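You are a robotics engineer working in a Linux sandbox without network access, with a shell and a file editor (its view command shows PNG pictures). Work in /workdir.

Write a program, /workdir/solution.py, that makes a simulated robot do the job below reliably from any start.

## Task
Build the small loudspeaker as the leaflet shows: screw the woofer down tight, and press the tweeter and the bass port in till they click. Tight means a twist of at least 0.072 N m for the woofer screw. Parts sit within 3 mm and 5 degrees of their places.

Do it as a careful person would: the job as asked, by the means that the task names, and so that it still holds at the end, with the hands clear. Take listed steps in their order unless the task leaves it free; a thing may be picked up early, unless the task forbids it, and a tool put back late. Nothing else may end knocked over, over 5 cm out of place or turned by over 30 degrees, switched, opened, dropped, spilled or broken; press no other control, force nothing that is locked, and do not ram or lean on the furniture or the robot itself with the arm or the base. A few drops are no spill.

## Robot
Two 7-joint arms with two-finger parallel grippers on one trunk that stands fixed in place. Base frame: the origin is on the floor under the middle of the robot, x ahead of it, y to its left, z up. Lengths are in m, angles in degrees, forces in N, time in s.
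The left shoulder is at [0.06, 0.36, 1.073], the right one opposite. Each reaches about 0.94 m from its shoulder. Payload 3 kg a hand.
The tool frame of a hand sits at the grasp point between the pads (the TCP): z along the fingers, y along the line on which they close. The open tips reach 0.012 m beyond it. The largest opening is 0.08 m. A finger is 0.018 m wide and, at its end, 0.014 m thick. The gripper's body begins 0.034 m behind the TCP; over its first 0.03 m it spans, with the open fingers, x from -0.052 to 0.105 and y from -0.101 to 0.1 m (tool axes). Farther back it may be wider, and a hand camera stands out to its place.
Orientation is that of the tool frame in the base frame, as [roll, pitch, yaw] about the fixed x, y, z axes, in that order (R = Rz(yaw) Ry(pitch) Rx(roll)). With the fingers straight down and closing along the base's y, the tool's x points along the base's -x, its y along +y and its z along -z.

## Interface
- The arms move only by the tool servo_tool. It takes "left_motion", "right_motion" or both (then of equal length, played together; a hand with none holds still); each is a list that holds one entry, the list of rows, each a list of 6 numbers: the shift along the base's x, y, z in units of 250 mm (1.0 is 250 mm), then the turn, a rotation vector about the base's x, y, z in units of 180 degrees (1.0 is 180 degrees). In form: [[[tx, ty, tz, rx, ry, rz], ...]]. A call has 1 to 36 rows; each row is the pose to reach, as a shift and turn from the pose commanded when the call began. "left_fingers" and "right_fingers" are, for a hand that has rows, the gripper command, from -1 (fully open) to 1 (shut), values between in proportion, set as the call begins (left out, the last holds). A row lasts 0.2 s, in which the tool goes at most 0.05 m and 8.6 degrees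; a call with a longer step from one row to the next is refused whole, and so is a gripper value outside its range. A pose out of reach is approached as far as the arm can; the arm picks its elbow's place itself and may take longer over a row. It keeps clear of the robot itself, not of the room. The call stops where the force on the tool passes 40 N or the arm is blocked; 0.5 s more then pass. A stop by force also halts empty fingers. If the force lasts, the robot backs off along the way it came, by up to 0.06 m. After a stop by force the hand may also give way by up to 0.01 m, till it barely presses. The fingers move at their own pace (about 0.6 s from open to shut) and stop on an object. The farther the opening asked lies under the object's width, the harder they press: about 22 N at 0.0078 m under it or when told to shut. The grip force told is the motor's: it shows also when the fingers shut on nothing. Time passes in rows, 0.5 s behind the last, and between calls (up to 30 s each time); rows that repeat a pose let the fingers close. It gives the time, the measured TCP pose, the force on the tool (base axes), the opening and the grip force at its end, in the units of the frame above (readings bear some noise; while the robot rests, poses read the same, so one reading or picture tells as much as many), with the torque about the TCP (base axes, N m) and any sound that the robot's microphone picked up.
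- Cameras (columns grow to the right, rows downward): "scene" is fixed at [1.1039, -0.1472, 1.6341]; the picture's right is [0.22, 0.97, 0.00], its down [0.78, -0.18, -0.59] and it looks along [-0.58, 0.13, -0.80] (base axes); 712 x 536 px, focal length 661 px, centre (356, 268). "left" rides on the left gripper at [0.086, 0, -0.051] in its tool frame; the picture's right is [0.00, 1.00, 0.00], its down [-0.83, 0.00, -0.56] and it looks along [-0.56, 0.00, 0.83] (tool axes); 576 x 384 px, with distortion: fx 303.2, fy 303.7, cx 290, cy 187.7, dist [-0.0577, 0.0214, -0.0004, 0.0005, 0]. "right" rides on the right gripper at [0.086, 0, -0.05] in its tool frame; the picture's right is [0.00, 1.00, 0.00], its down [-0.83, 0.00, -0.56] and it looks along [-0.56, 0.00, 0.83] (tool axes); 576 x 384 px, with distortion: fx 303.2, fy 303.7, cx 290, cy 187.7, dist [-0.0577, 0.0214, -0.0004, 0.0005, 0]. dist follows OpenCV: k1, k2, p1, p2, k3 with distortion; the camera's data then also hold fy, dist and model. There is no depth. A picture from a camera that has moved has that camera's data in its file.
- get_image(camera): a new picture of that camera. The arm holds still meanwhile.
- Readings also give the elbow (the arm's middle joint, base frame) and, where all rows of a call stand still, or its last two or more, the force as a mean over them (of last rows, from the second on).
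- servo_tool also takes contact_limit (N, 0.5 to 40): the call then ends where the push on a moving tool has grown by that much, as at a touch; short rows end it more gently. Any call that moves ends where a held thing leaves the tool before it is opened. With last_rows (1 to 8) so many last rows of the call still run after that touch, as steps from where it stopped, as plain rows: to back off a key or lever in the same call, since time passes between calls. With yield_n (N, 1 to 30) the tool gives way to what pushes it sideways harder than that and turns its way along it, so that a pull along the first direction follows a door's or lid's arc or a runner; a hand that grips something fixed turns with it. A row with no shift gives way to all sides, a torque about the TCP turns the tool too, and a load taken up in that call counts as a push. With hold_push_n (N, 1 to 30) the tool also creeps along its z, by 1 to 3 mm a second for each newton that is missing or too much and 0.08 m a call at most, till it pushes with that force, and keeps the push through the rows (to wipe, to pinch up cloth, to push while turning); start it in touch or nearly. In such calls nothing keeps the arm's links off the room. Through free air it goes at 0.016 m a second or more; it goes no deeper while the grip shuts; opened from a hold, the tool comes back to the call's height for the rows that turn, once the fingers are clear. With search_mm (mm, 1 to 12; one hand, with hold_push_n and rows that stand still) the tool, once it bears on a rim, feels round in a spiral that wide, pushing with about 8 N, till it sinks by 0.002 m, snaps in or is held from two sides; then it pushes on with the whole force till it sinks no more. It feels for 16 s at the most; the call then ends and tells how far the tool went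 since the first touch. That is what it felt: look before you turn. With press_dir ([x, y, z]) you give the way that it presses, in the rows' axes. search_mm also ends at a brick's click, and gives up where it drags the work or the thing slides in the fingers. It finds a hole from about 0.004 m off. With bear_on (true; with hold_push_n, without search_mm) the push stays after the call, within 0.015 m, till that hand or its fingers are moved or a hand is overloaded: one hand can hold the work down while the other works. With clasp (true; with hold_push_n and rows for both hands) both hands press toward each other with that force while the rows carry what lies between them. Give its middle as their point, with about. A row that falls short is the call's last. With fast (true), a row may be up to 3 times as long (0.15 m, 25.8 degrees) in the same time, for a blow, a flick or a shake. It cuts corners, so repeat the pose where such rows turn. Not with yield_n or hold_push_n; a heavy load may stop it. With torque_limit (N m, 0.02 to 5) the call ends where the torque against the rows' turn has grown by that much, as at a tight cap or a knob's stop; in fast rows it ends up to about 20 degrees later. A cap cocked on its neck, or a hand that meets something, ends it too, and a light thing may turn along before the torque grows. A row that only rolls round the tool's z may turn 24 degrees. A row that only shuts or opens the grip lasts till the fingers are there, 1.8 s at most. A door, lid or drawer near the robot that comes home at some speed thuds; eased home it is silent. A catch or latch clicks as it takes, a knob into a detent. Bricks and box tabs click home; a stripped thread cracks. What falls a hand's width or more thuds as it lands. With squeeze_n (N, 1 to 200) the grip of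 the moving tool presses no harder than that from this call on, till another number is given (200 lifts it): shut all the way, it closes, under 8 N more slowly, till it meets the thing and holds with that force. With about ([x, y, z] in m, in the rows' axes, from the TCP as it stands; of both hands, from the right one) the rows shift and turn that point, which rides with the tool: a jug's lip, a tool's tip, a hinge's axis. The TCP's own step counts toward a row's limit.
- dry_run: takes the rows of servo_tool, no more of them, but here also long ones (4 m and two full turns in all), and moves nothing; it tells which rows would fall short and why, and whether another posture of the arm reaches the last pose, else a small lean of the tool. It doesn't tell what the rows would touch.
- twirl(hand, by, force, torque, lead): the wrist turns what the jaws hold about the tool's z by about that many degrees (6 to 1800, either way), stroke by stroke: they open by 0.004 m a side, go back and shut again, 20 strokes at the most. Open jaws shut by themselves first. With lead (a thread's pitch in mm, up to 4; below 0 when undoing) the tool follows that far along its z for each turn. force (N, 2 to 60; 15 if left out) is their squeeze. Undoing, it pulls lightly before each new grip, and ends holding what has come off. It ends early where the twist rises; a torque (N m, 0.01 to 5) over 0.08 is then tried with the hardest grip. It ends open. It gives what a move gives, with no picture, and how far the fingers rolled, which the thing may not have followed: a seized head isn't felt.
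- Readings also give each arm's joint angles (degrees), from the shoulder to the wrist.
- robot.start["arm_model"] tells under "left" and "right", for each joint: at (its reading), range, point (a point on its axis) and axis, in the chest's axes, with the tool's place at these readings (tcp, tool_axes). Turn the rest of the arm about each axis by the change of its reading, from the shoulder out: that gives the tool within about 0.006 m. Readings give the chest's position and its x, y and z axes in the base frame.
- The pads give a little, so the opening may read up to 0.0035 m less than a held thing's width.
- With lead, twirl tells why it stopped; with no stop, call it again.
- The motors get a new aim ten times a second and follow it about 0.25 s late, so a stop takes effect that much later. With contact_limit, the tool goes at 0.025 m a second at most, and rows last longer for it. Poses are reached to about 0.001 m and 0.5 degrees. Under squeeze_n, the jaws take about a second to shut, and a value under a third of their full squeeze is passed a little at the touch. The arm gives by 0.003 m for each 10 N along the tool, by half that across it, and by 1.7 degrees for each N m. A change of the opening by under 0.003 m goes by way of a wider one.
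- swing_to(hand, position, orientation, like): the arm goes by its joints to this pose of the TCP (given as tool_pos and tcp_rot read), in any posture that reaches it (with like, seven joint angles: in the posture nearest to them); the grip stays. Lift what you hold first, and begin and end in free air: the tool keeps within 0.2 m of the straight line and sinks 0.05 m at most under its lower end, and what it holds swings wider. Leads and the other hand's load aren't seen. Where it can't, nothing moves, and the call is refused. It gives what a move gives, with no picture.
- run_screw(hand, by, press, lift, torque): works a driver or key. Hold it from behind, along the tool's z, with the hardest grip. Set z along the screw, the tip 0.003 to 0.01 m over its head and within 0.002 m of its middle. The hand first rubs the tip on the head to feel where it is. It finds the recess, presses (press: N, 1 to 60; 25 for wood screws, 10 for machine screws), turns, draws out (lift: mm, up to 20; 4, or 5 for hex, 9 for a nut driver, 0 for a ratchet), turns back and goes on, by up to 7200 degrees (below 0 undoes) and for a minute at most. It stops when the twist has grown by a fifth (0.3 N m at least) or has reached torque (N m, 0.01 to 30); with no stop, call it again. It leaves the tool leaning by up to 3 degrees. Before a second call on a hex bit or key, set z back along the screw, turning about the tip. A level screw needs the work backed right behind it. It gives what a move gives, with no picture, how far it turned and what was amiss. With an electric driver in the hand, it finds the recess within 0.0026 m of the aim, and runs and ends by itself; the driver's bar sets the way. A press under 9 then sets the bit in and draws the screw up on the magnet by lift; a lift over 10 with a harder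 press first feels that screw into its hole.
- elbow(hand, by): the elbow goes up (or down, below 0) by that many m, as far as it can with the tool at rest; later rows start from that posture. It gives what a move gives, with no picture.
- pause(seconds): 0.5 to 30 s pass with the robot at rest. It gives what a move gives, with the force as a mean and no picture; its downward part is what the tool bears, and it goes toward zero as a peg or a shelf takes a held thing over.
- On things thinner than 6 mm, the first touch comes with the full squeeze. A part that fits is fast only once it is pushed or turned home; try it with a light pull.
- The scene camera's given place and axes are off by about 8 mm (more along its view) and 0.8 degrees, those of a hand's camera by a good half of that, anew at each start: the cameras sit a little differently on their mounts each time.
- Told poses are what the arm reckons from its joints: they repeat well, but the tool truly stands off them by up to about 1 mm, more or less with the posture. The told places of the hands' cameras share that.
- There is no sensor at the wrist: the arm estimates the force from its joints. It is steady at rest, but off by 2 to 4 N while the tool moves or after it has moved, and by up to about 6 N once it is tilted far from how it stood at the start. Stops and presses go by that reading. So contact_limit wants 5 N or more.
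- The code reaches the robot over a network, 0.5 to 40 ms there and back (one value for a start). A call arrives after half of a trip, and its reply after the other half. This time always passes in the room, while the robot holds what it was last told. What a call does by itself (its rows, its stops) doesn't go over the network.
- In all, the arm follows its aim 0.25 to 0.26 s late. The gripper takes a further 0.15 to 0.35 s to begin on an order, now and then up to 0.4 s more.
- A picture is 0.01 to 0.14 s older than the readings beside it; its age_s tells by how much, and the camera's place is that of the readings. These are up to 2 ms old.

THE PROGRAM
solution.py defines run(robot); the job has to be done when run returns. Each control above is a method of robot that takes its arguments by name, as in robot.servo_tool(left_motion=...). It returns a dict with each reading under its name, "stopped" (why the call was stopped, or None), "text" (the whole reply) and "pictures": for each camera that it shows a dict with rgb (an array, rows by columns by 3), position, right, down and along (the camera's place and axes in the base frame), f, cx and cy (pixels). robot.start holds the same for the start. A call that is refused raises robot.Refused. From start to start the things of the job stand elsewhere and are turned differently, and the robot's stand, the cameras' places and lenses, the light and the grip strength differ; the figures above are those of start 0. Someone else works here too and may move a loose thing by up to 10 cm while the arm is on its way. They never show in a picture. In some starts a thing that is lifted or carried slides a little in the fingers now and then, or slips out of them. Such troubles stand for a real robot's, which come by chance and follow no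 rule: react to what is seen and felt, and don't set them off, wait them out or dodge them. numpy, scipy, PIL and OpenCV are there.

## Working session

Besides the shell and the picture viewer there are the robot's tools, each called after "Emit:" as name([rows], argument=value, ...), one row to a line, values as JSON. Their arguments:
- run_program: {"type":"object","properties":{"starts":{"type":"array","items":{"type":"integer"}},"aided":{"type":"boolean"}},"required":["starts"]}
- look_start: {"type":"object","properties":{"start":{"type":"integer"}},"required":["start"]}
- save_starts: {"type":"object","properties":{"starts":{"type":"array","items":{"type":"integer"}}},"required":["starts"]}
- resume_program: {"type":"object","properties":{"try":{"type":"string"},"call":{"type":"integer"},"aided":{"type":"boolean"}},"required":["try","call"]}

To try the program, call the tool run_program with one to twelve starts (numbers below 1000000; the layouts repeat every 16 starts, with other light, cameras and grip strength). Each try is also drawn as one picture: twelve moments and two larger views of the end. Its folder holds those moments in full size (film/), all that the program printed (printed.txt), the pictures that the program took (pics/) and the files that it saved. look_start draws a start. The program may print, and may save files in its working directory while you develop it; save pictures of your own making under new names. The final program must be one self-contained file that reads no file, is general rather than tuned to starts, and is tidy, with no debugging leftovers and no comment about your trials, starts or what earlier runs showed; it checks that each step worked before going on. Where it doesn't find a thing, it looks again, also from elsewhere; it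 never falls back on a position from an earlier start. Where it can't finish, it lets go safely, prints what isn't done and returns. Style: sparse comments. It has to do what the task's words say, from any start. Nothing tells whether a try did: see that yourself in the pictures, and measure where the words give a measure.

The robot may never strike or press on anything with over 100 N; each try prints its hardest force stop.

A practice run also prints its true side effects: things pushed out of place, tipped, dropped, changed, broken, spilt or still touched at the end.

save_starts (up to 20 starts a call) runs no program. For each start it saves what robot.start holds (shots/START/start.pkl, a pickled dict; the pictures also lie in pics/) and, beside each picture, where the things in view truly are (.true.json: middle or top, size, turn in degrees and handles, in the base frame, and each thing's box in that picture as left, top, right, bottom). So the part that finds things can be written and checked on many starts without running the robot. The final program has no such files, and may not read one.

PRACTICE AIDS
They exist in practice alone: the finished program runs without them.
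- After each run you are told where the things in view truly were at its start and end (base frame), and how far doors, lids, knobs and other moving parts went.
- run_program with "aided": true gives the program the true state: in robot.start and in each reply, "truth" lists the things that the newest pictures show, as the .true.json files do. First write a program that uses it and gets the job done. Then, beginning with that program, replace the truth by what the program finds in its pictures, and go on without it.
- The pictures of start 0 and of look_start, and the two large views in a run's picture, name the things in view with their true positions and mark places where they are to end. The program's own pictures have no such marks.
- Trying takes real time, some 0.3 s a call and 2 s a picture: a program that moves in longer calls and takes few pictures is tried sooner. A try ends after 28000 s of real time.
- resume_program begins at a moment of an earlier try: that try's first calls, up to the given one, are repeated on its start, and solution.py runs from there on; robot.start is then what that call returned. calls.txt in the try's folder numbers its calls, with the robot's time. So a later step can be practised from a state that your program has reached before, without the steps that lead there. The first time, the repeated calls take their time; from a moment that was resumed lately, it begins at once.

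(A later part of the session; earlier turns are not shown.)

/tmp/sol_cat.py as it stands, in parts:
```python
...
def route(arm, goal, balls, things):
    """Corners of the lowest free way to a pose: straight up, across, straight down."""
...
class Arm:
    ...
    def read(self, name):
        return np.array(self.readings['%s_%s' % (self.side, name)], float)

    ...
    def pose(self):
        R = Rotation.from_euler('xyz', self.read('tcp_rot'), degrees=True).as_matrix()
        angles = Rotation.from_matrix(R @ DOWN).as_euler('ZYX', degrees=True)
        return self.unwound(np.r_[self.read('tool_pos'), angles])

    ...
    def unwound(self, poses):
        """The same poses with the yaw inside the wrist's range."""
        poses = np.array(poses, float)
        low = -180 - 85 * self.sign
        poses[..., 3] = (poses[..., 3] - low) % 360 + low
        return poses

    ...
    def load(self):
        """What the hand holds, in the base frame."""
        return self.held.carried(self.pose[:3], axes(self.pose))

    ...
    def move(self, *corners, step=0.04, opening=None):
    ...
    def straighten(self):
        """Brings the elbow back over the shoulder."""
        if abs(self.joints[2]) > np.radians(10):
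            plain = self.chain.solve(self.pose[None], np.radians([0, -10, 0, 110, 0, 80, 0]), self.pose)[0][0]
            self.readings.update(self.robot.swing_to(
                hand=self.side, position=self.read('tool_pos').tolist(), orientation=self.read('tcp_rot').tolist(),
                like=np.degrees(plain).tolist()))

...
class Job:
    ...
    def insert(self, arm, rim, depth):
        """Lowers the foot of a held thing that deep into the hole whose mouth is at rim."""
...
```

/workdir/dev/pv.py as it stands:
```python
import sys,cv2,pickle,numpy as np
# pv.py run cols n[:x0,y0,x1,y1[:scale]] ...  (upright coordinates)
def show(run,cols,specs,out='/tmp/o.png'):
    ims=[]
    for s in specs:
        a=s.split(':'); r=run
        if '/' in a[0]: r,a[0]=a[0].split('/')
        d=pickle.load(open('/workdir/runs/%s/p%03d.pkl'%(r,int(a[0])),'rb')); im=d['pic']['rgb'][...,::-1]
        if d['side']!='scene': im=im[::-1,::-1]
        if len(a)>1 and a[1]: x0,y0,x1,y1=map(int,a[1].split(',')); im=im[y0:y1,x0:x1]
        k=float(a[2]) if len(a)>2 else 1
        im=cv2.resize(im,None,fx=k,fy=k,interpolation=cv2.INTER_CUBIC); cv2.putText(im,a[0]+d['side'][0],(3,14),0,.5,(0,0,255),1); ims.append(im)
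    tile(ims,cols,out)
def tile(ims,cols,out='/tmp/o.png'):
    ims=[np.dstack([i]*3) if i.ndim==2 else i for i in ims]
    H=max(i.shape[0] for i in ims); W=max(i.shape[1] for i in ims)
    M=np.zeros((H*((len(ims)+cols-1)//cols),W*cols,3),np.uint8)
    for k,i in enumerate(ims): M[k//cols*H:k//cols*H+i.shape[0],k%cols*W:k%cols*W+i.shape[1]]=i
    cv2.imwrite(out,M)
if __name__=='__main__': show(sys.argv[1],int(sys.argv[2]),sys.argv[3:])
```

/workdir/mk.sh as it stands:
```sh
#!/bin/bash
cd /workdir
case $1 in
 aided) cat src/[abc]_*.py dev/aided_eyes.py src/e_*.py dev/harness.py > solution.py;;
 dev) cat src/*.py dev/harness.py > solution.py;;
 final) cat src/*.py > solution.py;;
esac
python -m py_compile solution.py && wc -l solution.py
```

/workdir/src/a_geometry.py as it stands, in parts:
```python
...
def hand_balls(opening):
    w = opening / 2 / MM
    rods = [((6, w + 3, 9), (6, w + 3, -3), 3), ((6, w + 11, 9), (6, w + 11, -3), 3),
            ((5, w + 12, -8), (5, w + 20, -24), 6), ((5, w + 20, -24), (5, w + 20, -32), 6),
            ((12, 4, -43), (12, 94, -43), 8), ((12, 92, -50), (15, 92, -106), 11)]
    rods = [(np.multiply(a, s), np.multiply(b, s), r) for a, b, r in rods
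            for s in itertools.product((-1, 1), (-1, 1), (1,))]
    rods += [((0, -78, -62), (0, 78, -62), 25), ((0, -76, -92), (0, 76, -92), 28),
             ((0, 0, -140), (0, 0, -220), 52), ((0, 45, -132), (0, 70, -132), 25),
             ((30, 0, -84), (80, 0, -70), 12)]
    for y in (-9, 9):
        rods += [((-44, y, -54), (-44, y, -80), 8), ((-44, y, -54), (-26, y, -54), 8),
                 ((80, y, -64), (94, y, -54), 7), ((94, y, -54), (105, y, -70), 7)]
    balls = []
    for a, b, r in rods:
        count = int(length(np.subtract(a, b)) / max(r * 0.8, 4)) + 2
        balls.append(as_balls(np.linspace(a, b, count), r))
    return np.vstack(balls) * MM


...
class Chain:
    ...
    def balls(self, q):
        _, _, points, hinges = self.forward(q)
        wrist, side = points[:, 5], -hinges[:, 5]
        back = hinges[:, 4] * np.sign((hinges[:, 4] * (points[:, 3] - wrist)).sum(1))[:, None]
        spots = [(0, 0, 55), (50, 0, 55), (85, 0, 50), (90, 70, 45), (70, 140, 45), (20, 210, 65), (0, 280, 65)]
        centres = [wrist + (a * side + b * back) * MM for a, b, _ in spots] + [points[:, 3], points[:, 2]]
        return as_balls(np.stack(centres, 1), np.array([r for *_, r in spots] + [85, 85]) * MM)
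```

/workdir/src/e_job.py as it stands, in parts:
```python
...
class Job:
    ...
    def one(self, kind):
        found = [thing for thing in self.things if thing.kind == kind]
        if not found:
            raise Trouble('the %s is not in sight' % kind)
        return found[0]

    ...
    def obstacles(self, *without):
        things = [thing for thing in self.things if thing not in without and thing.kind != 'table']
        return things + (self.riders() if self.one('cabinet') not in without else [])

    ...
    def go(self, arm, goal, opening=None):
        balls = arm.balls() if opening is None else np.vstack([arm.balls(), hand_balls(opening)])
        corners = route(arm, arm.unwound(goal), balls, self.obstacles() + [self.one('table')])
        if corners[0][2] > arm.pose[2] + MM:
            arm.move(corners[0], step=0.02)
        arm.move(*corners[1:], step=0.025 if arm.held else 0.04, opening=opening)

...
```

View /tmp/o.png

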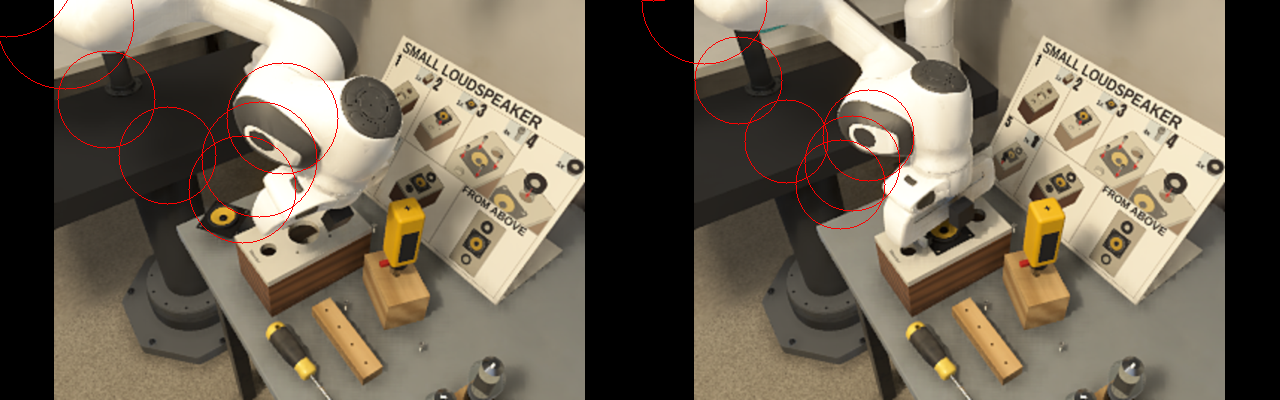

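```bash
cd /workdir && python - <<'E'
s=open('src/a_geometry.py').read()
s=s.replace("points[:, 5], -hinges[:, 5]","points[:, 5], -np.sign(self.points[0, 1]) * hinges[:, 5]")
s=s.replace("((0, 45, -132), (0, 70, -132), 25)","((0, -70, -132), (0, 70, -132), 25)")
open('src/a_geometry.py','w').write(s)
s=open('src/e_job.py').read()
s=s.replace("""        corners = route(arm, arm.unwound(goal), balls, self.obstacles() + [self.one('table')])
""","""        things = self.obstacles() + [self.one('table')]
        try:
            corners = route(arm, arm.unwound(goal), balls, things)
        except Trouble:
            arm.move(np.r_[arm.pose[:2], max(arm.pose[2], 1.2), arm.pose[3:]])
            arm.straighten()
            corners = route(arm, arm.unwound(goal), balls, things)
""")
open('src/e_job.py','w').write(s)
E
./mk.sh aided; timeout 500 python dev/fake.py 2>&1 | grep -o "== [0-9]*\|moving.*\|TROUBLE.*\|calls.*" | tr '\n' ' '
```

```text
951 solution.py
== 0 moving cabinet [-0.06  0.    0.  ] -12 calls 175 time 15 {} == 1 calls 155 time 14 {} == 2 moving cabinet [-0.045 -0.015  0.   ] 24 calls 179 time 16 {} == 3 calls 158 time 13 {} == 4 calls 159 time 15 {} == 5 TROUBLE no free way for the left arm ['set_screws', 'set_screw', 'take', 'travel', 'go', 'route'] calls 56 time 11 {} == 6 calls 156 time 9 {} == 7 calls 159 time 15 {} == 8 moving cabinet [-0.03  0.    0.  ] 12 calls 172 time 13 {} == 9 moving cabinet [-0.09   0.015  0.   ] 0 calls 177 time 17 {} == 10 moving port [0.045 0.12  0.   ] 0 calls 166 time 14 {} == 11 calls 155 time 14 {} == 12 calls 158 time 13 {} == 13 calls 156 time 14 {} == 14 calls 159 time 15 {} == 15 calls 157 time 16 {} 
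```

Emit:
run_program(starts=[27,28,29,30,31,37], aided=true)

```text
start 27: the program ran to its end; ended at 471 s after 271 calls; force stops 0; side effects: none; picture: runs/035_start27/film.png
truly, at the start (base frame, m): loudspeaker cabinet middle [0.545, 0.003, 0.78], turned -1.0 degrees; woofer middle [0.407, -0.032, 0.753], turned 0.0 degrees; woofer screw middle [0.657, -0.141, 0.74], turned -173.0 degrees; woofer screw middle [0.498, -0.153, 0.74], turned 56.0 degrees; woofer screw middle [0.799, 0.06, 0.74], turned 51.0 degrees; woofer screw middle [0.706, -0.063, 0.74], turned 81.0 degrees; tweeter middle [0.377, 0.154, 0.742], turned 170.0 degrees; bass port middle [0.409, -0.11, 0.762], turned -67.0 degrees; loudspeaker leaflet middle [0.596, 0.328, 0.863], turned -10.0 degrees; electric cross screwdriver middle [0.68, 0.117, 0.889], turned 28.0 degrees; way bar (green end pushed in: it drives in; red: o middle [0.682, 0.113, 0.838], slid to 0.005 (shut -0.005, open 0.005); electric cross screwdriver shaft middle [0.68, 0.118, 0.785], turned to -0.0 degrees (shut 0.0, open 360.0); yellow screwdriver block middle [0.68, 0.118, 0.765], turned 28.0 degrees; cross screwdriver middle [0.74, -0.1, 0.745], turned 0.0 degrees; woofer screw block middle [0.715, -0.027, 0.742], turned 0.0 degrees; driver valve middle [0.899, -0.092, 0.786], turned -115.0 degrees
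truly, at the end (base frame, m): loudspeaker cabinet middle [0.545, 0.003, 0.78], turned -1.0 degrees; woofer middle [0.545, 0.003, 0.819], turned -1.0 degrees; woofer screw middle [0.575, -0.028, 0.827], turned 126.0 degrees; woofer screw middle [0.513, -0.027, 0.827], turned -83.0 degrees; woofer screw middle [0.515, 0.035, 0.827], turned -82.0 degrees; woofer screw middle [0.577, 0.034, 0.827], turned 94.0 degrees; tweeter middle [0.546, 0.07, 0.827], turned -136.0 degrees; bass port middle [0.544, -0.064, 0.803], turned -120.0 degrees
truly, parts that move: way bar (green end pushed in: it drives in; red: o slides from -5 (shut) to 5 (open) mm: 5 at the start, 5 to 5 on the way, 5 at the end; electric cross screwdriver shaft turns from 0 (shut) to 360 (open) degrees: -0 at the start, -9950.3 to -0 on the way, -9950.3 at the end
   drive 0 8.1 [((1.1),0,-0.1,-113),((3.4),0,-0.05,62),((5.7),0,-0.09,4),((5.1),1,-0.09,-80),((6.3),0,0.12,-80),((5.7),1,-0.16,-83)]
   drive 3 8.6 [((0.5),0,0.02,-12),((2.4),0,0.0,140),((5.3),0,-0.03,-5),((5.4),1,0.01,104),((6.6),0,0.08,104),((6.4),1,-0.01,97),((7.5),0,0.16,97),((6.6),1,-0.13,94)]
   drive 1 8.1 [((1.0),0,-0.01,-25),((2.8),0,0.05,-141),((5.5),0,0.04,129),((6.1),1,-0.02,-78),((6.1),0,-0.12,-78),((5.4),1,-0.1,-82)]
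   drive 2 8.0 [((3.1),0,0.08,28),((5.5),0,-0.05,-160),((4.9),1,-0.05,130),((6.1),0,0.17,130),((5.5),1,-0.09,126)]
!! CHANGED tweeter [0.377 0.154 0.73 ] -> [0.397 0.098 0.73 ] tilt 0 t 388.4
!! CHANGED tweeter [0.397 0.098 0.73 ] -> [0.403 0.082 0.73 ] tilt 0 t 389.4

start 28: the program ran to its end; ended at 413 s after 241 calls; force stops 0; side effects: none; picture: runs/035_start28/film.png
truly, at the start (base frame, m): loudspeaker cabinet middle [0.555, -0.012, 0.78], turned 0.0 degrees; woofer middle [0.426, -0.016, 0.753], turned 24.0 degrees; woofer screw middle [0.478, -0.149, 0.74], turned -128.0 degrees; woofer screw middle [0.642, 0.115, 0.74], turned -150.0 degrees; woofer screw middle [0.8, -0.043, 0.74], turned 134.0 degrees; tweeter middle [0.387, 0.088, 0.742], turned 83.0 degrees; bass port middle [0.493, 0.128, 0.762], turned 168.0 degrees; electric cross screwdriver middle [0.725, 0.089, 0.889], turned -13.0 degrees; loudspeaker leaflet middle [0.591, 0.319, 0.863], turned -7.0 degrees; way bar (green end pushed in: it drives in; red: o middle [0.724, 0.085, 0.838], slid to 0.005 (shut -0.005, open 0.005); electric cross screwdriver shaft middle [0.725, 0.09, 0.785], turned to -0.0 degrees (shut 0.0, open 360.0); yellow screwdriver block middle [0.726, 0.09, 0.765], turned -13.0 degrees; cross screwdriver middle [0.732, -0.09, 0.745], turned -4.0 degrees; power valve middle [0.899, 0.068, 0.804], turned -75.0 degrees; woofer screw block middle [0.715, -0.027, 0.742], turned 0.0 degrees
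truly, at the end (base frame, m): loudspeaker cabinet middle [0.555, -0.012, 0.78], turned 0.0 degrees; woofer middle [0.555, -0.012, 0.819], turned 0.0 degrees; woofer screw middle [0.585, -0.043, 0.827], turned 42.0 degrees; tweeter middle [0.387, 0.001, 0.748], turned 100.0 degrees; bass port middle [0.493, 0.128, 0.762], turned 168.0 degrees; way bar (green end pushed in: it drives in; red: o middle [0.723, 0.084, 0.838], slid to 0.005 (shut -0.005, open 0.005); electric cross screwdriver middle [0.724, 0.088, 0.889], turned -13.0 degrees; loudspeaker leaflet middle [0.591, 0.319, 0.863], turned -7.0 degrees; woofer screw block middle [0.715, -0.027, 0.742], turned 0.0 degrees; electric cross screwdriver shaft middle [0.725, 0.09, 0.785], turned to -10074.6 degrees (shut 0.0, open 360.0); yellow screwdriver block middle [0.725, 0.09, 0.765], turned -13.0 degrees; cross screwdriver middle [0.732, -0.09, 0.745], turned -4.0 degrees
truly, parts that move: way bar (green end pushed in: it drives in; red: o slides from -5 (shut) to 5 (open) mm: 5 at the start, 5 to 5 on the way, 5 at the end; electric cross screwdriver shaft turns from 0 (shut) to 360 (open) degrees: -0 at the start, -10074.6 to -0 on the way, -10074.6 at the end
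!! CHANGED screw [0.5245 0.0189 0.8461] -> [0.526 0.019 0.845] tilt 6 t 190.2
   insert screw 1.3 0 [-0.1  1.6  2.7]
   insert screw -1.3 0 [ 0.2 -2.2  2.3]
   insert screw 0 1.3 [-0.7  0.4  2. ]
   drive 0 7.8 [((0.5),0,0.03,47),((3.2),0,0.07,-57),((5.6),0,0.01,-8),((6.1),1,0.03,146),((6.0),0,0.03,146),((5.5),1,-0.12,136)]
   drive 3 7.3 [((2.8),0,0.03,-13),((4.9),1,0.07,3),((5.4),0,0.02,-2),((5.4),1,-0.03,-6)]
   drive 1 8.4 [((0.5),0,-0.01,-177),((3.4),0,0.13,110),((5.8),0,0.09,-114),((5.5),1,-0.05,-8),((6.4),0,0.17,-8),((6.5),1,-0.01,-13),((6.6),0,0.03,-13),((6.1),1,-0.1,-17)]
   drive 2 6.8 [((0.4),0,0.06,-81),((2.8),0,0.03,-33),((4.9),1,0.02,47),((6.2),0,0.2,47),((5.2),1,-0.03,42)]
!! CHANGED tweeter [0.387 0.088 0.73 ] -> [0.383 0.027 0.73 ] tilt 0 t 403.8
  call 240 move<go<travel<fit ['stopped in row 7 (right hand): the held thing left the tool; the comma']
TROUBLE the tweeter left the fingers call 240
['fit', 'travel', 'go', 'move', 'servo']

start 29: the program ran to its end; ended at 74 s after 51 calls; force stops 0; side effects: none; picture: runs/035_start29/film.png
truly, at the start (base frame, m): loudspeaker cabinet middle [0.554, 0.062, 0.78], turned 5.0 degrees; woofer middle [0.423, 0.268, 0.753], turned -90.0 degrees; woofer screw middle [0.349, 0.063, 0.74], turned 15.0 degrees; woofer screw middle [0.643, 0.216, 0.74], turned -87.0 degrees; woofer screw middle [0.453, 0.177, 0.74], turned 145.0 degrees; woofer screw middle [0.789, 0.109, 0.74], turned -176.0 degrees; tweeter middle [0.54, 0.252, 0.742], turned -108.0 degrees; bass port middle [0.433, 0.113, 0.762], turned 84.0 degrees; loudspeaker leaflet middle [0.57, 0.45, 0.863], turned -4.0 degrees; electric cross screwdriver middle [0.732, 0.188, 0.889], turned -21.0 degrees; way bar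 (green end pushed in: it drives in; red: o middle [0.731, 0.184, 0.838], slid to 0.005 (shut -0.005, open 0.005); cross screwdriver middle [0.755, -0.001, 0.745], turned 14.0 degrees; woofer screw block middle [0.715, 0.073, 0.742], turned 0.0 degrees; electric cross screwdriver shaft middle [0.732, 0.189, 0.785], turned to -0.0 degrees (shut 0.0, open 360.0); yellow screwdriver block middle [0.733, 0.189, 0.765], turned -21.0 degrees
truly, at the end (base frame, m): loudspeaker cabinet middle [0.554, 0.062, 0.78], turned 5.0 degrees; woofer middle [0.476, 0.322, 0.753], turned -90.0 degrees; woofer screw middle [0.349, 0.063, 0.74], turned 15.0 degrees; woofer screw middle [0.643, 0.216, 0.74], turned -87.0 degrees; woofer screw middle [0.453, 0.177, 0.74], turned 145.0 degrees; woofer screw middle [0.789, 0.109, 0.74], turned -176.0 degrees; tweeter middle [0.54, 0.252, 0.742], turned -108.0 degrees; bass port middle [0.433, 0.113, 0.762], turned 84.0 degrees; loudspeaker leaflet middle [0.57, 0.45, 0.863], turned -4.0 degrees; electric cross screwdriver middle [0.732, 0.188, 0.889], turned -21.0 degrees; way bar (green end pushed in: it drives in; red: o middle [0.731, 0.184, 0.838], slid to 0.005 (shut -0.005, open 0.005); electric cross screwdriver shaft middle [0.732, 0.189, 0.785], turned to -0.0 degrees (shut 0.0, open 360.0); yellow screwdriver block middle [0.733, 0.189, 0.765], turned -21.0 degrees; woofer screw block middle [0.715, 0.073, 0.742], turned 0.0 degrees
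truly, parts that move: way bar (green end pushed in: it drives in; red: o slides from -5 (shut) to 5 (open) mm: 5 at the start, 5 to 5 on the way, 5 at the end; electric cross screwdriver shaft turns from 0 (shut) to 360 (open) degrees: -0 at the start, -0 to -0 on the way, -0 at the end
  call 50 move<go<travel<fit ['stopped in row 7 (right hand): the held thing left the tool; the comma']
TROUBLE the woofer left the fingers call 50
['fit', 'travel', 'go', 'move', 'servo']

start 30: the program ran to its end; ended at 489 s after 269 calls; force stops 0; side effects: none; picture: runs/035_start30/film.png
truly, at the start (base frame, m): loudspeaker cabinet middle [0.556, -0.029, 0.78], turned 4.0 degrees; woofer middle [0.43, -0.102, 0.753], turned -7.0 degrees; woofer screw middle [0.823, 0.057, 0.74], turned 76.0 degrees; woofer screw middle [0.478, 0.179, 0.74], turned 78.0 degrees; woofer screw middle [0.653, -0.137, 0.74], turned 107.0 degrees; tweeter middle [0.425, 0.127, 0.742], turned 35.0 degrees; bass port middle [0.582, 0.125, 0.762], turned -133.0 degrees; loudspeaker leaflet middle [0.592, 0.331, 0.863], turned 6.0 degrees; electric cross screwdriver middle [0.72, 0.115, 0.889], turned -4.0 degrees; way bar (green end pushed in: it drives in; red: o middle [0.72, 0.111, 0.838], slid to 0.005 (shut -0.005, open 0.005); electric cross screwdriver shaft middle [0.72, 0.116, 0.785], turned to -0.0 degrees (shut 0.0, open 360.0); yellow screwdriver block middle [0.72, 0.116, 0.765], turned -4.0 degrees; cross screwdriver middle [0.753, -0.081, 0.745], turned 2.0 degrees; woofer screw block middle [0.715, -0.027, 0.742], turned 0.0 degrees
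truly, at the end (base frame, m): loudspeaker cabinet middle [0.556, -0.029, 0.78], turned 4.0 degrees; woofer middle [0.556, -0.029, 0.819], turned 4.0 degrees; woofer screw middle [0.585, 0.004, 0.827], turned 144.0 degrees; woofer screw middle [0.523, 0.0, 0.827], turned 11.0 degrees; woofer screw middle [0.527, -0.062, 0.827], turned -23.0 degrees; woofer screw middle [0.589, -0.058, 0.827], turned 47.0 degrees; tweeter middle [0.552, 0.038, 0.827], turned 108.0 degrees; bass port middle [0.56, -0.096, 0.803], turned -108.0 degrees
truly, parts that move: way bar (green end pushed in: it drives in; red: o slides from -5 (shut) to 5 (open) mm: 5 at the start, 5 to 5 on the way, 5 at the end; electric cross screwdriver shaft turns from 0 (shut) to 360 (open) degrees: -0 at the start, -10380.3 to -0 on the way, -10380.3 at the end
   drive 0 8.8 [((2.6),0,0.1,8),((5.8),0,0.41,51),((5.9),1,-0.02,-9),((5.9),0,0.2,-9),((6.4),1,0.05,-22)]
   drive 3 10.2 [((2.2),0,0.12,-48),((5.7),0,0.35,-105),((5.2),1,-0.05,-150),((6.2),0,0.25,-150),((6.4),1,0.22,172),((6.4),0,0.16,172),((7.0),1,0.09,141)]
!! CHANGED driver [ 5.240e-01 -2.000e-04  8.552e-01] -> [0.521 0.    0.858] tilt 0 t 316.5
   drive 1 7.8 [((0.6),0,0.07,-91),((3.0),0,0.04,-116),((6.0),1,0.11,22),((6.2),0,0.07,22),((6.8),1,0.04,14),((6.9),0,0.01,14),((6.3),1,0.04,11)]
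   drive 2 8.7 [((0.4),0,0.0,-52),((2.5),0,-0.01,53),((5.3),1,0.16,55),((6.0),0,0.31,55),((5.6),1,-0.09,47)]

start 31: the program ran to its end; ended at 522 s after 312 calls; force stops 0; side effects: none; picture: runs/035_start31/film.png
truly, at the start (base frame, m): loudspeaker cabinet middle [0.551, 0.005, 0.78], turned 0.0 degrees; woofer middle [0.411, 0.013, 0.753], turned 33.0 degrees; woofer screw middle [0.825, 0.045, 0.74], turned -161.0 degrees; woofer screw middle [0.6, 0.146, 0.74], turned -3.0 degrees; woofer screw middle [0.54, 0.161, 0.74], turned -84.0 degrees; woofer screw middle [0.742, 0.017, 0.74], turned -9.0 degrees; tweeter middle [0.496, 0.198, 0.742], turned -89.0 degrees; bass port middle [0.409, -0.091, 0.762], turned 62.0 degrees; loudspeaker leaflet middle [0.612, 0.35, 0.863], turned -1.0 degrees; electric cross screwdriver middle [0.732, 0.117, 0.889], turned -6.0 degrees; way bar (green end pushed in: it drives in; red: o middle [0.732, 0.112, 0.838], slid to 0.005 (shut -0.005, open 0.005); cross screwdriver middle [0.729, -0.118, 0.745], turned 2.0 degrees; woofer screw block middle [0.715, -0.027, 0.742], turned 0.0 degrees; electric cross screwdriver shaft middle [0.732, 0.118, 0.785], turned to -0.0 degrees (shut 0.0, open 360.0); yellow screwdriver block middle [0.732, 0.118, 0.765], turned -6.0 degrees; driver valve middle [0.899, -0.092, 0.786], turned -115.0 degrees
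truly, at the end (base frame, m): loudspeaker cabinet middle [0.552, 0.005, 0.78], turned -3.0 degrees; woofer middle [0.552, 0.005, 0.819], turned -3.0 degrees; woofer screw middle [0.519, -0.025, 0.827], turned 115.0 degrees; woofer screw middle [0.581, -0.028, 0.827], turned 121.0 degrees; woofer screw middle [0.522, 0.037, 0.827], turned -130.0 degrees; woofer screw middle [0.584, 0.034, 0.827], turned -144.0 degrees; tweeter middle [0.555, 0.071, 0.827], turned -108.0 degrees; bass port middle [0.549, -0.062, 0.803], turned -3.0 degrees
truly, parts that move: way bar (green end pushed in: it drives in; red: o slides from -5 (shut) to 5 (open) mm: 5 at the start, 5 to 5 on the way, 5 at the end; electric cross screwdriver shaft turns from 0 (shut) to 360 (open) degrees: -0 at the start, -10025 to -0 on the way, -10025 at the end
!! CHANGED screw [0.582  0.0355 0.8468] -> [0.582 0.035 0.847] tilt 4 t 105.0
   insert screw 1.3 0 [1.5 0.3 2.4]
   insert screw -1.3 0 [-0.9  1.3  2.2]
   insert screw 0 1.3 [0.3 0.9 2. ]
   insert screw 0 -1.3 [-0.7 -0.9  1.9]
   insert screw 2.6 0 [ 2.8 -0.9  2.1]
   insert screw -2.6 0 [-2.6  1.1  2.2]
   insert screw 1.5 1.5 [1.8 1.  2. ]
   drive 0 8.9 [((0.5),0,0.01,52),((2.7),0,0.03,95),((4.1),1,-0.02,-170),((5.1),0,0.0,172),((5.4),1,0.03,136),((4.8),0,-0.08,118),((5.6),1,0.03,111)]
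   drive 3 7.7 [((0.7),0,0.11,89),((3.0),0,0.1,97),((6.1),1,-0.01,-135),((6.2),0,-0.07,-135),((5.6),1,-0.01,-145)]
   drive 1 7.5 [((0.6),0,0.06,45),((2.8),0,0.14,37),((5.1),1,-0.01,-126),((5.1),0,0.06,-126),((4.3),1,-0.09,-130)]
   drive 2 8.1 [((0.5),0,-0.16,21),((2.7),0,-0.07,74),((4.9),1,-0.15,125),((5.9),0,0.03,125),((5.3),1,0.13,121)]

start 37: the program ran to its end; ended at 584 s after 341 calls; force stops 2, the hardest at 40 N; side effects: none; picture: runs/035_start37/film.png
truly, at the start (base frame, m): loudspeaker cabinet middle [0.555, 0.096, 0.78], turned 1.0 degrees; woofer middle [0.4, 0.014, 0.753], turned 36.0 degrees; woofer screw middle [0.789, 0.166, 0.74], turned 147.0 degrees; woofer screw middle [0.469, 0.103, 0.74], turned -138.0 degrees; woofer screw middle [0.664, 0.109, 0.74], turned 28.0 degrees; woofer screw middle [0.552, 0.251, 0.74], turned -162.0 degrees; tweeter middle [0.438, 0.205, 0.742], turned -2.0 degrees; bass port middle [0.418, 0.106, 0.762], turned -75.0 degrees; loudspeaker leaflet middle [0.577, 0.401, 0.863], turned 5.0 degrees; electric cross screwdriver middle [0.689, 0.186, 0.889], turned -16.0 degrees; way bar (green end pushed in: it drives in; red: o middle [0.688, 0.182, 0.838], slid to 0.005 (shut -0.005, open 0.005); electric cross screwdriver shaft middle [0.689, 0.187, 0.785], turned to -0.0 degrees (shut 0.0, open 360.0); yellow screwdriver block middle [0.69, 0.187, 0.765], turned -16.0 degrees
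truly, at the end (base frame, m): loudspeaker cabinet middle [0.553, 0.095, 0.78], turned 0.0 degrees; woofer middle [0.553, 0.095, 0.819], turned 91.0 degrees; woofer screw middle [0.584, 0.126, 0.827], turned 90.0 degrees; woofer screw middle [0.522, 0.064, 0.827], turned -173.0 degrees; woofer screw middle [0.584, 0.064, 0.827], turned -99.0 degrees; woofer screw middle [0.522, 0.126, 0.827], turned 130.0 degrees; tweeter middle [0.553, 0.162, 0.827], turned 60.0 degrees; bass port middle [0.553, 0.028, 0.803], turned -45.0 degrees
truly, parts that move: way bar (green end pushed in: it drives in; red: o slides from -5 (shut) to 5 (open) mm: 5 at the start, 5 to 5 on the way, 5 at the end; electric cross screwdriver shaft turns from 0 (shut) to 360 (open) degrees: -0 at the start, -10264.5 to -0 on the way, -10264.5 at the end
!! CHANGED driver [0.69  0.187 0.736] -> [0.683 0.182 0.736] tilt 2 t 149.9
!! CHANGED stand [0.69  0.187 0.73 ] -> [0.682 0.184 0.73 ] tilt 0 t 149.9
moving port [-0.045  0.045  0.   ] 0
moving cabinet [-0.06 -0.03  0.  ] 0
   insert screw 1.3 0 [-0.5  1.3  2. ]
   insert screw -1.3 0 [ 0.6 -1.4  1.9]
   insert screw 0 1.3 [-1.2 -1.3  1.5]
   insert screw 0 -1.3 [0.6 1.1 1.7]
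back cabinet
  call 222 drive<drive_screws ['stopped in row 8 (left hand): the force on the tool passed its limit a']
   drive 0 8.0 [((0.7),0,0.11,73),((3.6),0,-0.06,-102),((5.8),0,0.08,-31),((5.4),1,-0.07,-168),((6.3),0,0.04,-168),((5.4),1,-0.08,-173)]
  call 235 drive<drive_screws ['stopped in row 30 (left hand): the force on the tool passed its limit ']
   drive 3 7.1 [((0.7),0,-0.06,-19),((2.9),0,-0.12,-63),((5.2),1,-0.05,99),((6.2),0,0.34,99),((6.1),1,0.02,94),((6.3),0,-0.04,94),((5.1),1,-0.08,90)]
   drive 1 7.2 [((0.6),0,-0.01,14),((3.0),0,-0.12,21),((6.0),0,0.01,157),((5.2),1,-0.11,153),((5.9),0,-0.08,142),((5.4),1,-0.1,130)]
   drive 2 7.4 [((0.7),0,0.07,147),((3.1),0,-0.02,139),((4.9),1,-0.02,-70),((5.8),0,0.04,-70),((5.7),1,0.0,-74),((6.0),0,-0.09,-74),((5.2),1,-0.16,-99)]
!! CHANGED driver [0.6832 0.1831 0.7893] -> [0.682 0.184 0.736] tilt 1 t 499.7
```

```bash
cd /workdir && tail -n 10 runs/035_start29/log.txt | cut -c1-200; echo; tail -n 14 runs/035_start28/log.txt | cut -c1-200; echo; awk '$1>=92 && $1<=108' runs/035_start37/log.txt | cut -c1-190; echo; grep -n "drive_screws" runs/035_start37/log.txt | tail -n 14 | cut -c1-190; ls runs/035_start29/*.pkl runs/035_start28/*.pkl | tail -n 60 | awk -F/ '{print $2,$3}' | sort | awk '{a[$1]=$2} END{for(k in a) print k,a[k]}'
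```

```text
42 pic 17 right add_view<calibrate
43 t65.2 r move<go<travel<take<fit [0.4224, 0.2682, 0.8099] [-179.7, 0.1, 140.1] w0.0759 F[-0.8, -1.7, -1.4] q[66, 51, -7, 81, 7, 49, 96] 
44 pic 18 right locate<take<fit
45 t67.0 r feel<<genexpr><take<fit [0.4235, 0.2683, 0.7868] [-180.0, -0.3, 140.1] w0.0759 F[-1.2, -1.2, 1.3] q[65, 53, -7, 80, 8, 47, 96] 
46 t68.0 r feel<<genexpr><take<fit [0.4229, 0.2681, 0.7803] [-180.0, -0.3, 140.1] w0.0759 F[-0.6, 0.1, 2.0] q[65, 54, -7, 80, 8, 46, 96] 
47 t69.9 r fingers<take<fit [0.4231, 0.2681, 0.7805] [-180.0, -0.3, 140.1] w0.0575 F[-0.2, 0.2, 1.8] q[65, 54, -7, 80, 8, 46, 96] 
48 t71.4 r fingers<take<fit [0.4231, 0.2681, 0.7805] [-180.0, -0.3, 140.1] w0.0575 F[-0.2, 0.1, 1.9] q[65, 54, -7, 80, 8, 46, 96] 
49 pic 19 right take<fit
50 t74.1 r move<go<travel<fit [0.4227, 0.2679, 0.901] [-179.9, 0.1, 140.1] w0.0 F[0.2, -0.1, -0.1] q[66, 42, -8, 82, 6, 56, 97] ['stopped in row 7 (right hand): the held thing left the tool; the comma
51 pic 20 scene 

228 t395.2 l rise<release<drive_screws [0.7234, 0.0883, 0.9586] [-179.6, 0.5, -103.1] w0.0529 F[-0.2, 0.4, -0.5] q[22, 36, 0, 83, -1, 60, 100] 
229 t396.0 l move<go<park<travel<take<fit [0.7232, 0.0885, 0.9723] [-179.7, 0.5, -103.1] w0.0529 F[-1.1, -0.2, -1.4] q[22, 35, 0, 82, -1, 62, 100] 
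230 t399.9 l move<go<park<travel<take<fit [0.5015, 0.3094, 1.2898] [179.8, -0.2, -179.8] w0.0529 F[-0.9, -0.4, -0.9] q[12, -19, -4, 106, -1, 93, 8] 
231 t403.8 r move<go<travel<take<fit [0.3857, 0.0871, 0.7837] [-179.9, 4.9, -177.0] w0.058 F[-0.1, 0.6, 0.7] q[33, 32, 19, 126, -34, 24, 77] 
232 pic 44 right locate<take<fit
233 t404.9 r move<go<travel<take<fit [0.3837, 0.0272, 0.7839] [179.8, 0.3, -170.1] w0.058 F[-1.0, 0.7, 0.6] q[22, 28, 24, 134, -30, 23, 62] 
234 pic 45 right locate<take<fit
235 t406.7 r feel<<genexpr><take<fit [0.3831, 0.0275, 0.7603] [179.9, 0.2, -170.1] w0.058 F[0.0, 0.4, 0.6] q[25, 32, 21, 132, -32, 20, 64] 
236 t407.6 r feel<<genexpr><take<fit [0.3828, 0.0277, 0.7544] [179.9, 0.2, -170.1] w0.058 F[0.4, -0.4, 1.1] q[26, 32, 20, 132, -33, 20, 64] 
237 t409.5 r fingers<take<fit [0.3829, 0.0276, 0.7546] [179.9, 0.2, -170.1] w0.0413 F[0.5, -0.5, 1.1] q[26, 32, 20, 132, -33, 20, 64] 
238 t411.1 r fingers<take<fit [0.3829, 0.0276, 0.7546] [179.9, 0.2, -170.1] w0.0413 F[0.6, -0.3, 1.2] q[26, 32, 20, 132, -33, 20, 64] 
239 pic 46 right take<fit
240 t413.0 r move<go<travel<fit [0.3829, 0.0268, 0.8499] [179.6, 0.6, -170.1] w0.0 F[-0.4, -0.2, 0.9] q[17, 18, 32, 136, -20, 29, 54] ['stopped in row 7 (right hand): the held thing left the tool; the
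241 pic 47 scene 

92 pic 27 left locate<locate_held<aim<set_screw<set_screws
93 t150.6 l sink<insert<set_screw<set_screws [0.5874, 0.1236, 0.8672] [156.0, 14.7, -126.3] w0.0079 F[0.4, -0.2, 1.9] q[17, 34, 14, 101, -25, 72, 100] 
94 t151.3 l sink<insert<set_screw<set_screws [0.5866, 0.1241, 0.8631] [156.0, 14.7, -126.3] w0.0079 F[0.7, -0.1, 1.8] q[17, 34, 14, 101, -25, 72, 100] 
95 t152.0 l sink<insert<set_screw<set_screws [0.5861, 0.1244, 0.8592] [156.0, 14.7, -126.3] w0.0079 F[0.7, 0.5, 1.8] q[17, 34, 14, 101, -25, 71, 100] 
96 t153.8 l feel<insert<set_screw<set_screws [0.5867, 0.124, 0.8532] [156.1, 14.7, -126.3] w0.0079 F[0.9, 1.0, 1.9] q[17, 35, 14, 101, -25, 70, 101] 
97 t155.5 l fingers<release<set_screw<set_screws [0.5856, 0.1243, 0.8534] [156.1, 14.7, -126.3] w0.0189 F[1.0, 0.5, 1.6] q[17, 35, 14, 101, -25, 70, 101] 
98 t156.8 l rise<release<set_screw<set_screws [0.5859, 0.124, 0.8828] [156.1, 14.7, -126.2] w0.0189 F[0.4, 0.2, 0.5] q[17, 32, 14, 101, -24, 73, 100] 
99 pic 28 left screw_height<set_screw<set_screws
100 t162.0 l move<go<park<travel<take<shift<make_room<set_screws [0.5002, 0.3105, 1.2905] [179.8, 0.3, 180.0] w0.0189 F[1.3, 0.4, -1.5] q[6, -19, 0, 107, 0, 92, 6] 
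101 t165.8 r move<go<travel<take<shift<make_room<set_screws [0.4172, 0.106, 0.8247] [179.9, 0.1, -175.1] w0.0497 F[-0.5, 1.1, 0.9] q[30, 31, 22, 118, -20, 34, 61] 
102 pic 29 right locate<take<shift<make_room<set_screws
103 t167.5 r feel<<genexpr><take<shift<make_room<set_screws [0.4186, 0.1059, 0.8006] [179.8, 0.0, -175.0] w0.0497 F[-0.6, 0.9, 0.3] q[31, 34, 20, 118, -21, 32, 62] 
104 t168.4 r feel<<genexpr><take<shift<make_room<set_screws [0.4179, 0.1064, 0.7956] [179.8, 0.0, -175.0] w0.0497 F[0.6, 1.4, -0.5] q[32, 34, 20, 118, -22, 31, 62] 
105 t170.5 r fingers<take<shift<make_room<set_screws [0.4183, 0.1062, 0.7958] [179.8, 0.0, -175.0] w0.0341 F[0.6, 0.9, 0.5] q[32, 34, 20, 118, -22, 31, 62] 
106 t172.0 r fingers<take<shift<make_room<set_screws [0.4183, 0.1062, 0.7958] [179.8, 0.0, -175.0] w0.0341 F[0.6, 0.8, 0.5] q[32, 34, 20, 118, -22, 31, 62] 
107 pic 30 right take<shift<make_room<set_screws
108 t172.8 r move<go<travel<shift<make_room<set_screws [0.4178, 0.1057, 0.81] [179.9, 0.0, -175.0] w0.0341 F[-0.4, 0.3, -0.1] q[31, 33, 21, 118, -21, 33, 61] 

266:266 t470.1 l drive<drive_screws [0.5863, 0.0633, 1.0273] [179.9, 0.2, -179.2] w0.0419 F[0.5, -0.3, -3.8] q[20, 12, 10, 110, -2, 58, 32] ['stopped in row 3 (left hand): the force on the t
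267:267 t476.6 l drive<drive_screws [0.5865, 0.0632, 1.027] [179.9, 0.2, -179.2] w0.0419 F[1.6, 0.4, 1.5] q[20, 12, 10, 110, -3, 58, 32] 
268:268 t478.9 l drive<drive_screws [0.5863, 0.063, 1.0278] [179.9, 0.2, -178.9] w0.0419 F[1.2, 0.3, -1.6] q[20, 12, 10, 110, -2, 58, 32] ['stopped in row 9 (left hand): the force on the too
269:269 t479.8 l rise<drive<drive_screws [0.5863, 0.0631, 1.0557] [179.9, 0.2, -178.9] w0.0419 F[1.3, 1.5, -3.2] q[20, 10, 10, 108, -2, 62, 32] 
270:270 t481.7 l move<go<travel<drive_screws [0.6859, 0.181, 1.009] [-179.9, 0.0, 175.8] w0.0419 F[-1.2, -1.0, -3.7] q[12, 21, 5, 99, -2, 60, 13] 
271:271 pic 52 left locate<locate_held<aim<drive_screws
272:272 t482.6 l sink<insert<drive_screws [0.6852, 0.1819, 1.0045] [-179.9, 0.0, 175.3] w0.0419 F[0.5, 0.6, -2.8] q[11, 21, 5, 100, -2, 59, 12] 
273:273 t483.6 l sink<insert<drive_screws [0.6859, 0.1814, 0.9995] [-179.9, 0.0, 175.3] w0.0419 F[0.5, 0.5, -2.8] q[12, 22, 5, 100, -2, 58, 13] 
274:274 t484.5 l sink<insert<drive_screws [0.6853, 0.1816, 0.9955] [-179.9, 0.0, 175.3] w0.0419 F[0.7, -0.4, -3.4] q[12, 22, 5, 101, -2, 58, 13] 
275:275 t486.4 l feel<insert<drive_screws [0.6851, 0.1807, 0.987] [179.9, 0.1, 175.3] w0.0419 F[0.9, 0.9, -2.3] q[12, 22, 5, 101, -2, 57, 13] 
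276:276 t487.6 l feel<insert<drive_screws [0.6852, 0.1817, 0.9829] [-180.0, 0.0, 175.3] w0.0419 F[0.5, 1.0, -3.5] q[12, 22, 5, 101, -2, 56, 13] ['stopped in row 3 (left hand): the force on t
277:277 t488.7 l feel<insert<drive_screws [0.6855, 0.1819, 0.9825] [179.9, 0.0, 175.3] w0.0419 F[0.9, 0.1, -4.1] q[12, 22, 5, 101, -2, 56, 13] ['stopped in row 3 (left hand): the force on th
278:278 t490.4 l fingers<release<drive_screws [0.685, 0.1811, 0.9825] [179.9, 0.0, 175.3] w0.0529 F[0.9, -0.2, -0.1] q[12, 22, 5, 101, -2, 56, 13] 
279:279 t491.5 l rise<release<drive_screws [0.6846, 0.1808, 1.0136] [179.9, 0.0, 175.3] w0.0529 F[0.2, 0.9, -0.5] q[12, 20, 5, 99, -2, 60, 13] 
035_start29 p020.pkl
035_start28 p047.pkl
```

```bash
cd /workdir && python - <<'E'
import sys; sys.path.insert(0,'dev')
from pv import show
import pickle
show('x',3,['035_start29/18::0.8','035_start29/19::0.8','035_start29/20:150,100,650,440:0.9','035_start28/44::0.8','035_start28/46::0.8','035_start28/47:150,200,450,400:1.5'])
for f in('035_start29/p020','035_start28/p047','035_start28/p044'):
    d=pickle.load(open(f'runs/{f}.pkl','rb')); print([t for t in d['last']['truth'] if t['name'] in('woofer','tweeter')])
E
awk '$1>=76 && $1<=92' runs/035_start37/log.txt | cut -c1-190
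```

```text
[{'name': 'woofer', 'centre': [0.476, 0.322, 0.753], 'size': [0.074, 0.074, 0.046], 'yaw': -90.0, 'tilt': 0, 'foot_top_z': [0.73, 0.776]}, {'name': 'tweeter', 'centre': [0.54, 0.252, 0.742], 'size': [0.042, 0.042, 0.025], 'yaw': -108.0, 'tilt': 0, 'foot_top_z': [0.73, 0.755]}]
[{'name': 'woofer', 'centre': [0.555, -0.012, 0.819], 'size': [0.074, 0.074, 0.046], 'yaw': 0.0, 'tilt': 0, 'foot_top_z': [0.796, 0.842]}, {'name': 'tweeter', 'centre': [0.387, 0.001, 0.748], 'size': [0.042, 0.042, 0.025], 'yaw': 100.0, 'tilt': 67, 'foot_top_z': [0.724, 0.772]}]
[{'name': 'woofer', 'centre': [0.555, -0.012, 0.819], 'size': [0.074, 0.074, 0.046], 'yaw': 0.0, 'tilt': 0, 'foot_top_z': [0.796, 0.842]}, {'name': 'tweeter', 'centre': [0.383, 0.027, 0.742], 'size': [0.042, 0.042, 0.025], 'yaw': 100.0, 'tilt': 0, 'foot_top_z': [0.73, 0.755]}]
76 t118.1 l feel<insert<set_screw<set_screws [0.5227, 0.1272, 0.8494] [-179.9, -25.2, -42.1] w0.0077 F[1.0, 0.7, -0.7] q[-4, 21, 18, 142, -55, -7, -154] 
77 t118.8 l feel<insert<set_screw<set_screws [0.5225, 0.1272, 0.8482] [-179.9, -25.3, -42.1] w0.0077 F[0.2, 0.1, 4.4] q[-2, 21, 17, 142, -56, -8, -153] 
78 t121.2 l fingers<release<set_screw<set_screws [0.5224, 0.1272, 0.8483] [-179.9, -25.2, -42.1] w0.0187 F[0.4, -0.4, -0.1] q[-3, 21, 17, 142, -56, -7, -153] 
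79 t122.5 l rise<release<set_screw<set_screws [0.5227, 0.1276, 0.8766] [-179.8, -25.1, -42.1] w0.0187 F[-0.9, 1.1, -1.6] q[-21, 18, 36, 144, -50, -2, -159] 
80 pic 24 left screw_height<set_screw<set_screws
81 t126.9 l move<go<travel<take<set_screw<set_screws [0.5223, 0.1276, 0.9798] [-179.8, -25.1, -42.1] w0.0187 F[0.1, 0.3, -0.3] q[-77, 20, 97, 146, -37, 16, -172] 
82 t132.6 l move<go<travel<take<set_screw<set_screws [0.6999, 0.1502, 0.9803] [163.8, 1.6, 117.5] w0.0187 F[0.2, 0.4, -1.2] q[-9, 25, 32, 106, -34, 45, -20] 
83 t136.9 l move<go<travel<take<set_screw<set_screws [0.7881, 0.1618, 0.786] [156.0, 14.7, -163.2] w0.0187 F[0.2, 0.5, 1.1] q[15, 64, 10, 61, -41, 66, 61] 
84 pic 25 left locate<take<set_screw<set_screws
85 t138.8 l feel<<genexpr><take<set_screw<set_screws [0.7879, 0.1631, 0.7605] [156.0, 14.7, -163.2] w0.0187 F[1.1, 1.0, 0.6] q[15, 67, 10, 59, -41, 64, 61] 
86 t139.8 l feel<<genexpr><take<set_screw<set_screws [0.788, 0.1623, 0.7545] [156.0, 14.6, -163.2] w0.0187 F[0.2, 0.6, 1.4] q[15, 68, 10, 58, -41, 64, 61] 
87 t141.7 l fingers<take<set_screw<set_screws [0.7881, 0.1622, 0.7546] [156.0, 14.6, -163.2] w0.0079 F[0.7, 0.5, 1.7] q[15, 68, 10, 58, -41, 64, 61] 
88 t143.2 l fingers<take<set_screw<set_screws [0.788, 0.1622, 0.7546] [156.0, 14.6, -163.2] w0.0079 F[0.4, 0.3, 1.6] q[15, 68, 10, 58, -41, 64, 61] 
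89 pic 26 left take<set_screw<set_screws
90 t146.4 l move<go<travel<set_screw<set_screws [0.7876, 0.162, 0.9951] [156.0, 14.6, -163.2] w0.0079 F[-0.6, 1.6, 0.3] q[14, 48, 13, 60, -38, 81, 52] 
91 t149.9 l move<go<travel<set_screw<set_screws [0.5873, 0.1243, 0.8706] [155.9, 14.7, -126.3] w0.0079 F[0.6, 0.2, 1.0] q[17, 33, 14, 101, -25, 72, 100] 
92 pic 27 left locate<locate_held<aim<set_screw<set_screws
```

View /tmp/o.png

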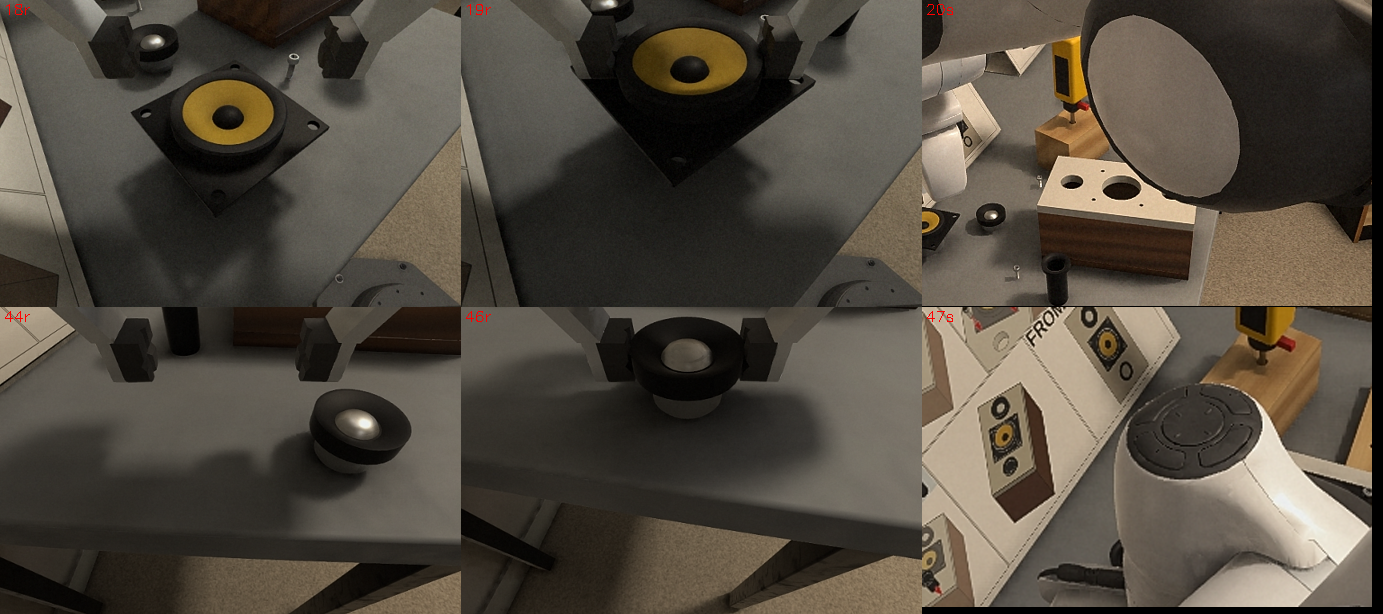

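```bash
cd /workdir && grep pic runs/035_start30/log.txt | awk '{print $3":"$4":"$5}' | cut -c1-32 | tr '\n' ' '; python dev/pv.py 035_start30 3 11 18 20 23 38 39 45 49 51
```

```text
1:right:add_view<find_cabinet<ov 2:right:add_view<survey 3:right:add_view<survey 4:right:add_view<survey 5:right:add_view<survey 6:left:add_view<survey 7:left:add_view<survey 8:left:add_view<survey 9:left:add_view<survey 10:left:add_view<calibrate 11:left:add_view<calibrate 12:left:add_view<calibrate 13:left:add_view<calibrate 14:right:add_view<calibrate 15:right:add_view<calibrate 16:right:add_view<calibrate 17:right:add_view<calibrate 18:right:locate<take<fit 19:right:take<fit 20:right:locate<locate_held<aim< 21:left:locate<take<set_screw<se 22:left:take<set_screw<set_screw 23:left:locate<locate_held<aim<s 24:left:screw_height<set_screw<s 25:right:locate<take<set_screw<s 26:right:take<set_screw<set_scre 27:right:locate<locate_held<aim< 28:right:screw_height<set_screw< 29:left:locate<take<set_screw<se 30:left:take<set_screw<set_screw 31:left:locate<locate_held<aim<s 32:left:screw_height<set_screw<s 33:right:locate<take<set_screw<s 34:right:take<set_screw<set_scre 35:right:locate<locate_held<aim< 36:right:screw_height<set_screw< 37:left:locate<take<drive_screws 38:left:take<drive_screws 39:left:locate<locate_held<aim<d 40:left:locate<locate_held<aim<d 41:left:locate<locate_held<aim<d 42:left:locate<locate_held<aim<d 43:left:locate<locate_held<aim<d 44:left:locate<take<fit 45:left:take<fit 46:left:locate<locate_held<aim<f 47:left:locate<press_home 48:left:press_home 49:left:locate<take<fit 50:left:take<fit 51:left:locate<locate_held<aim<f 52:left:locate<press_home 53:left:press_home 
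```

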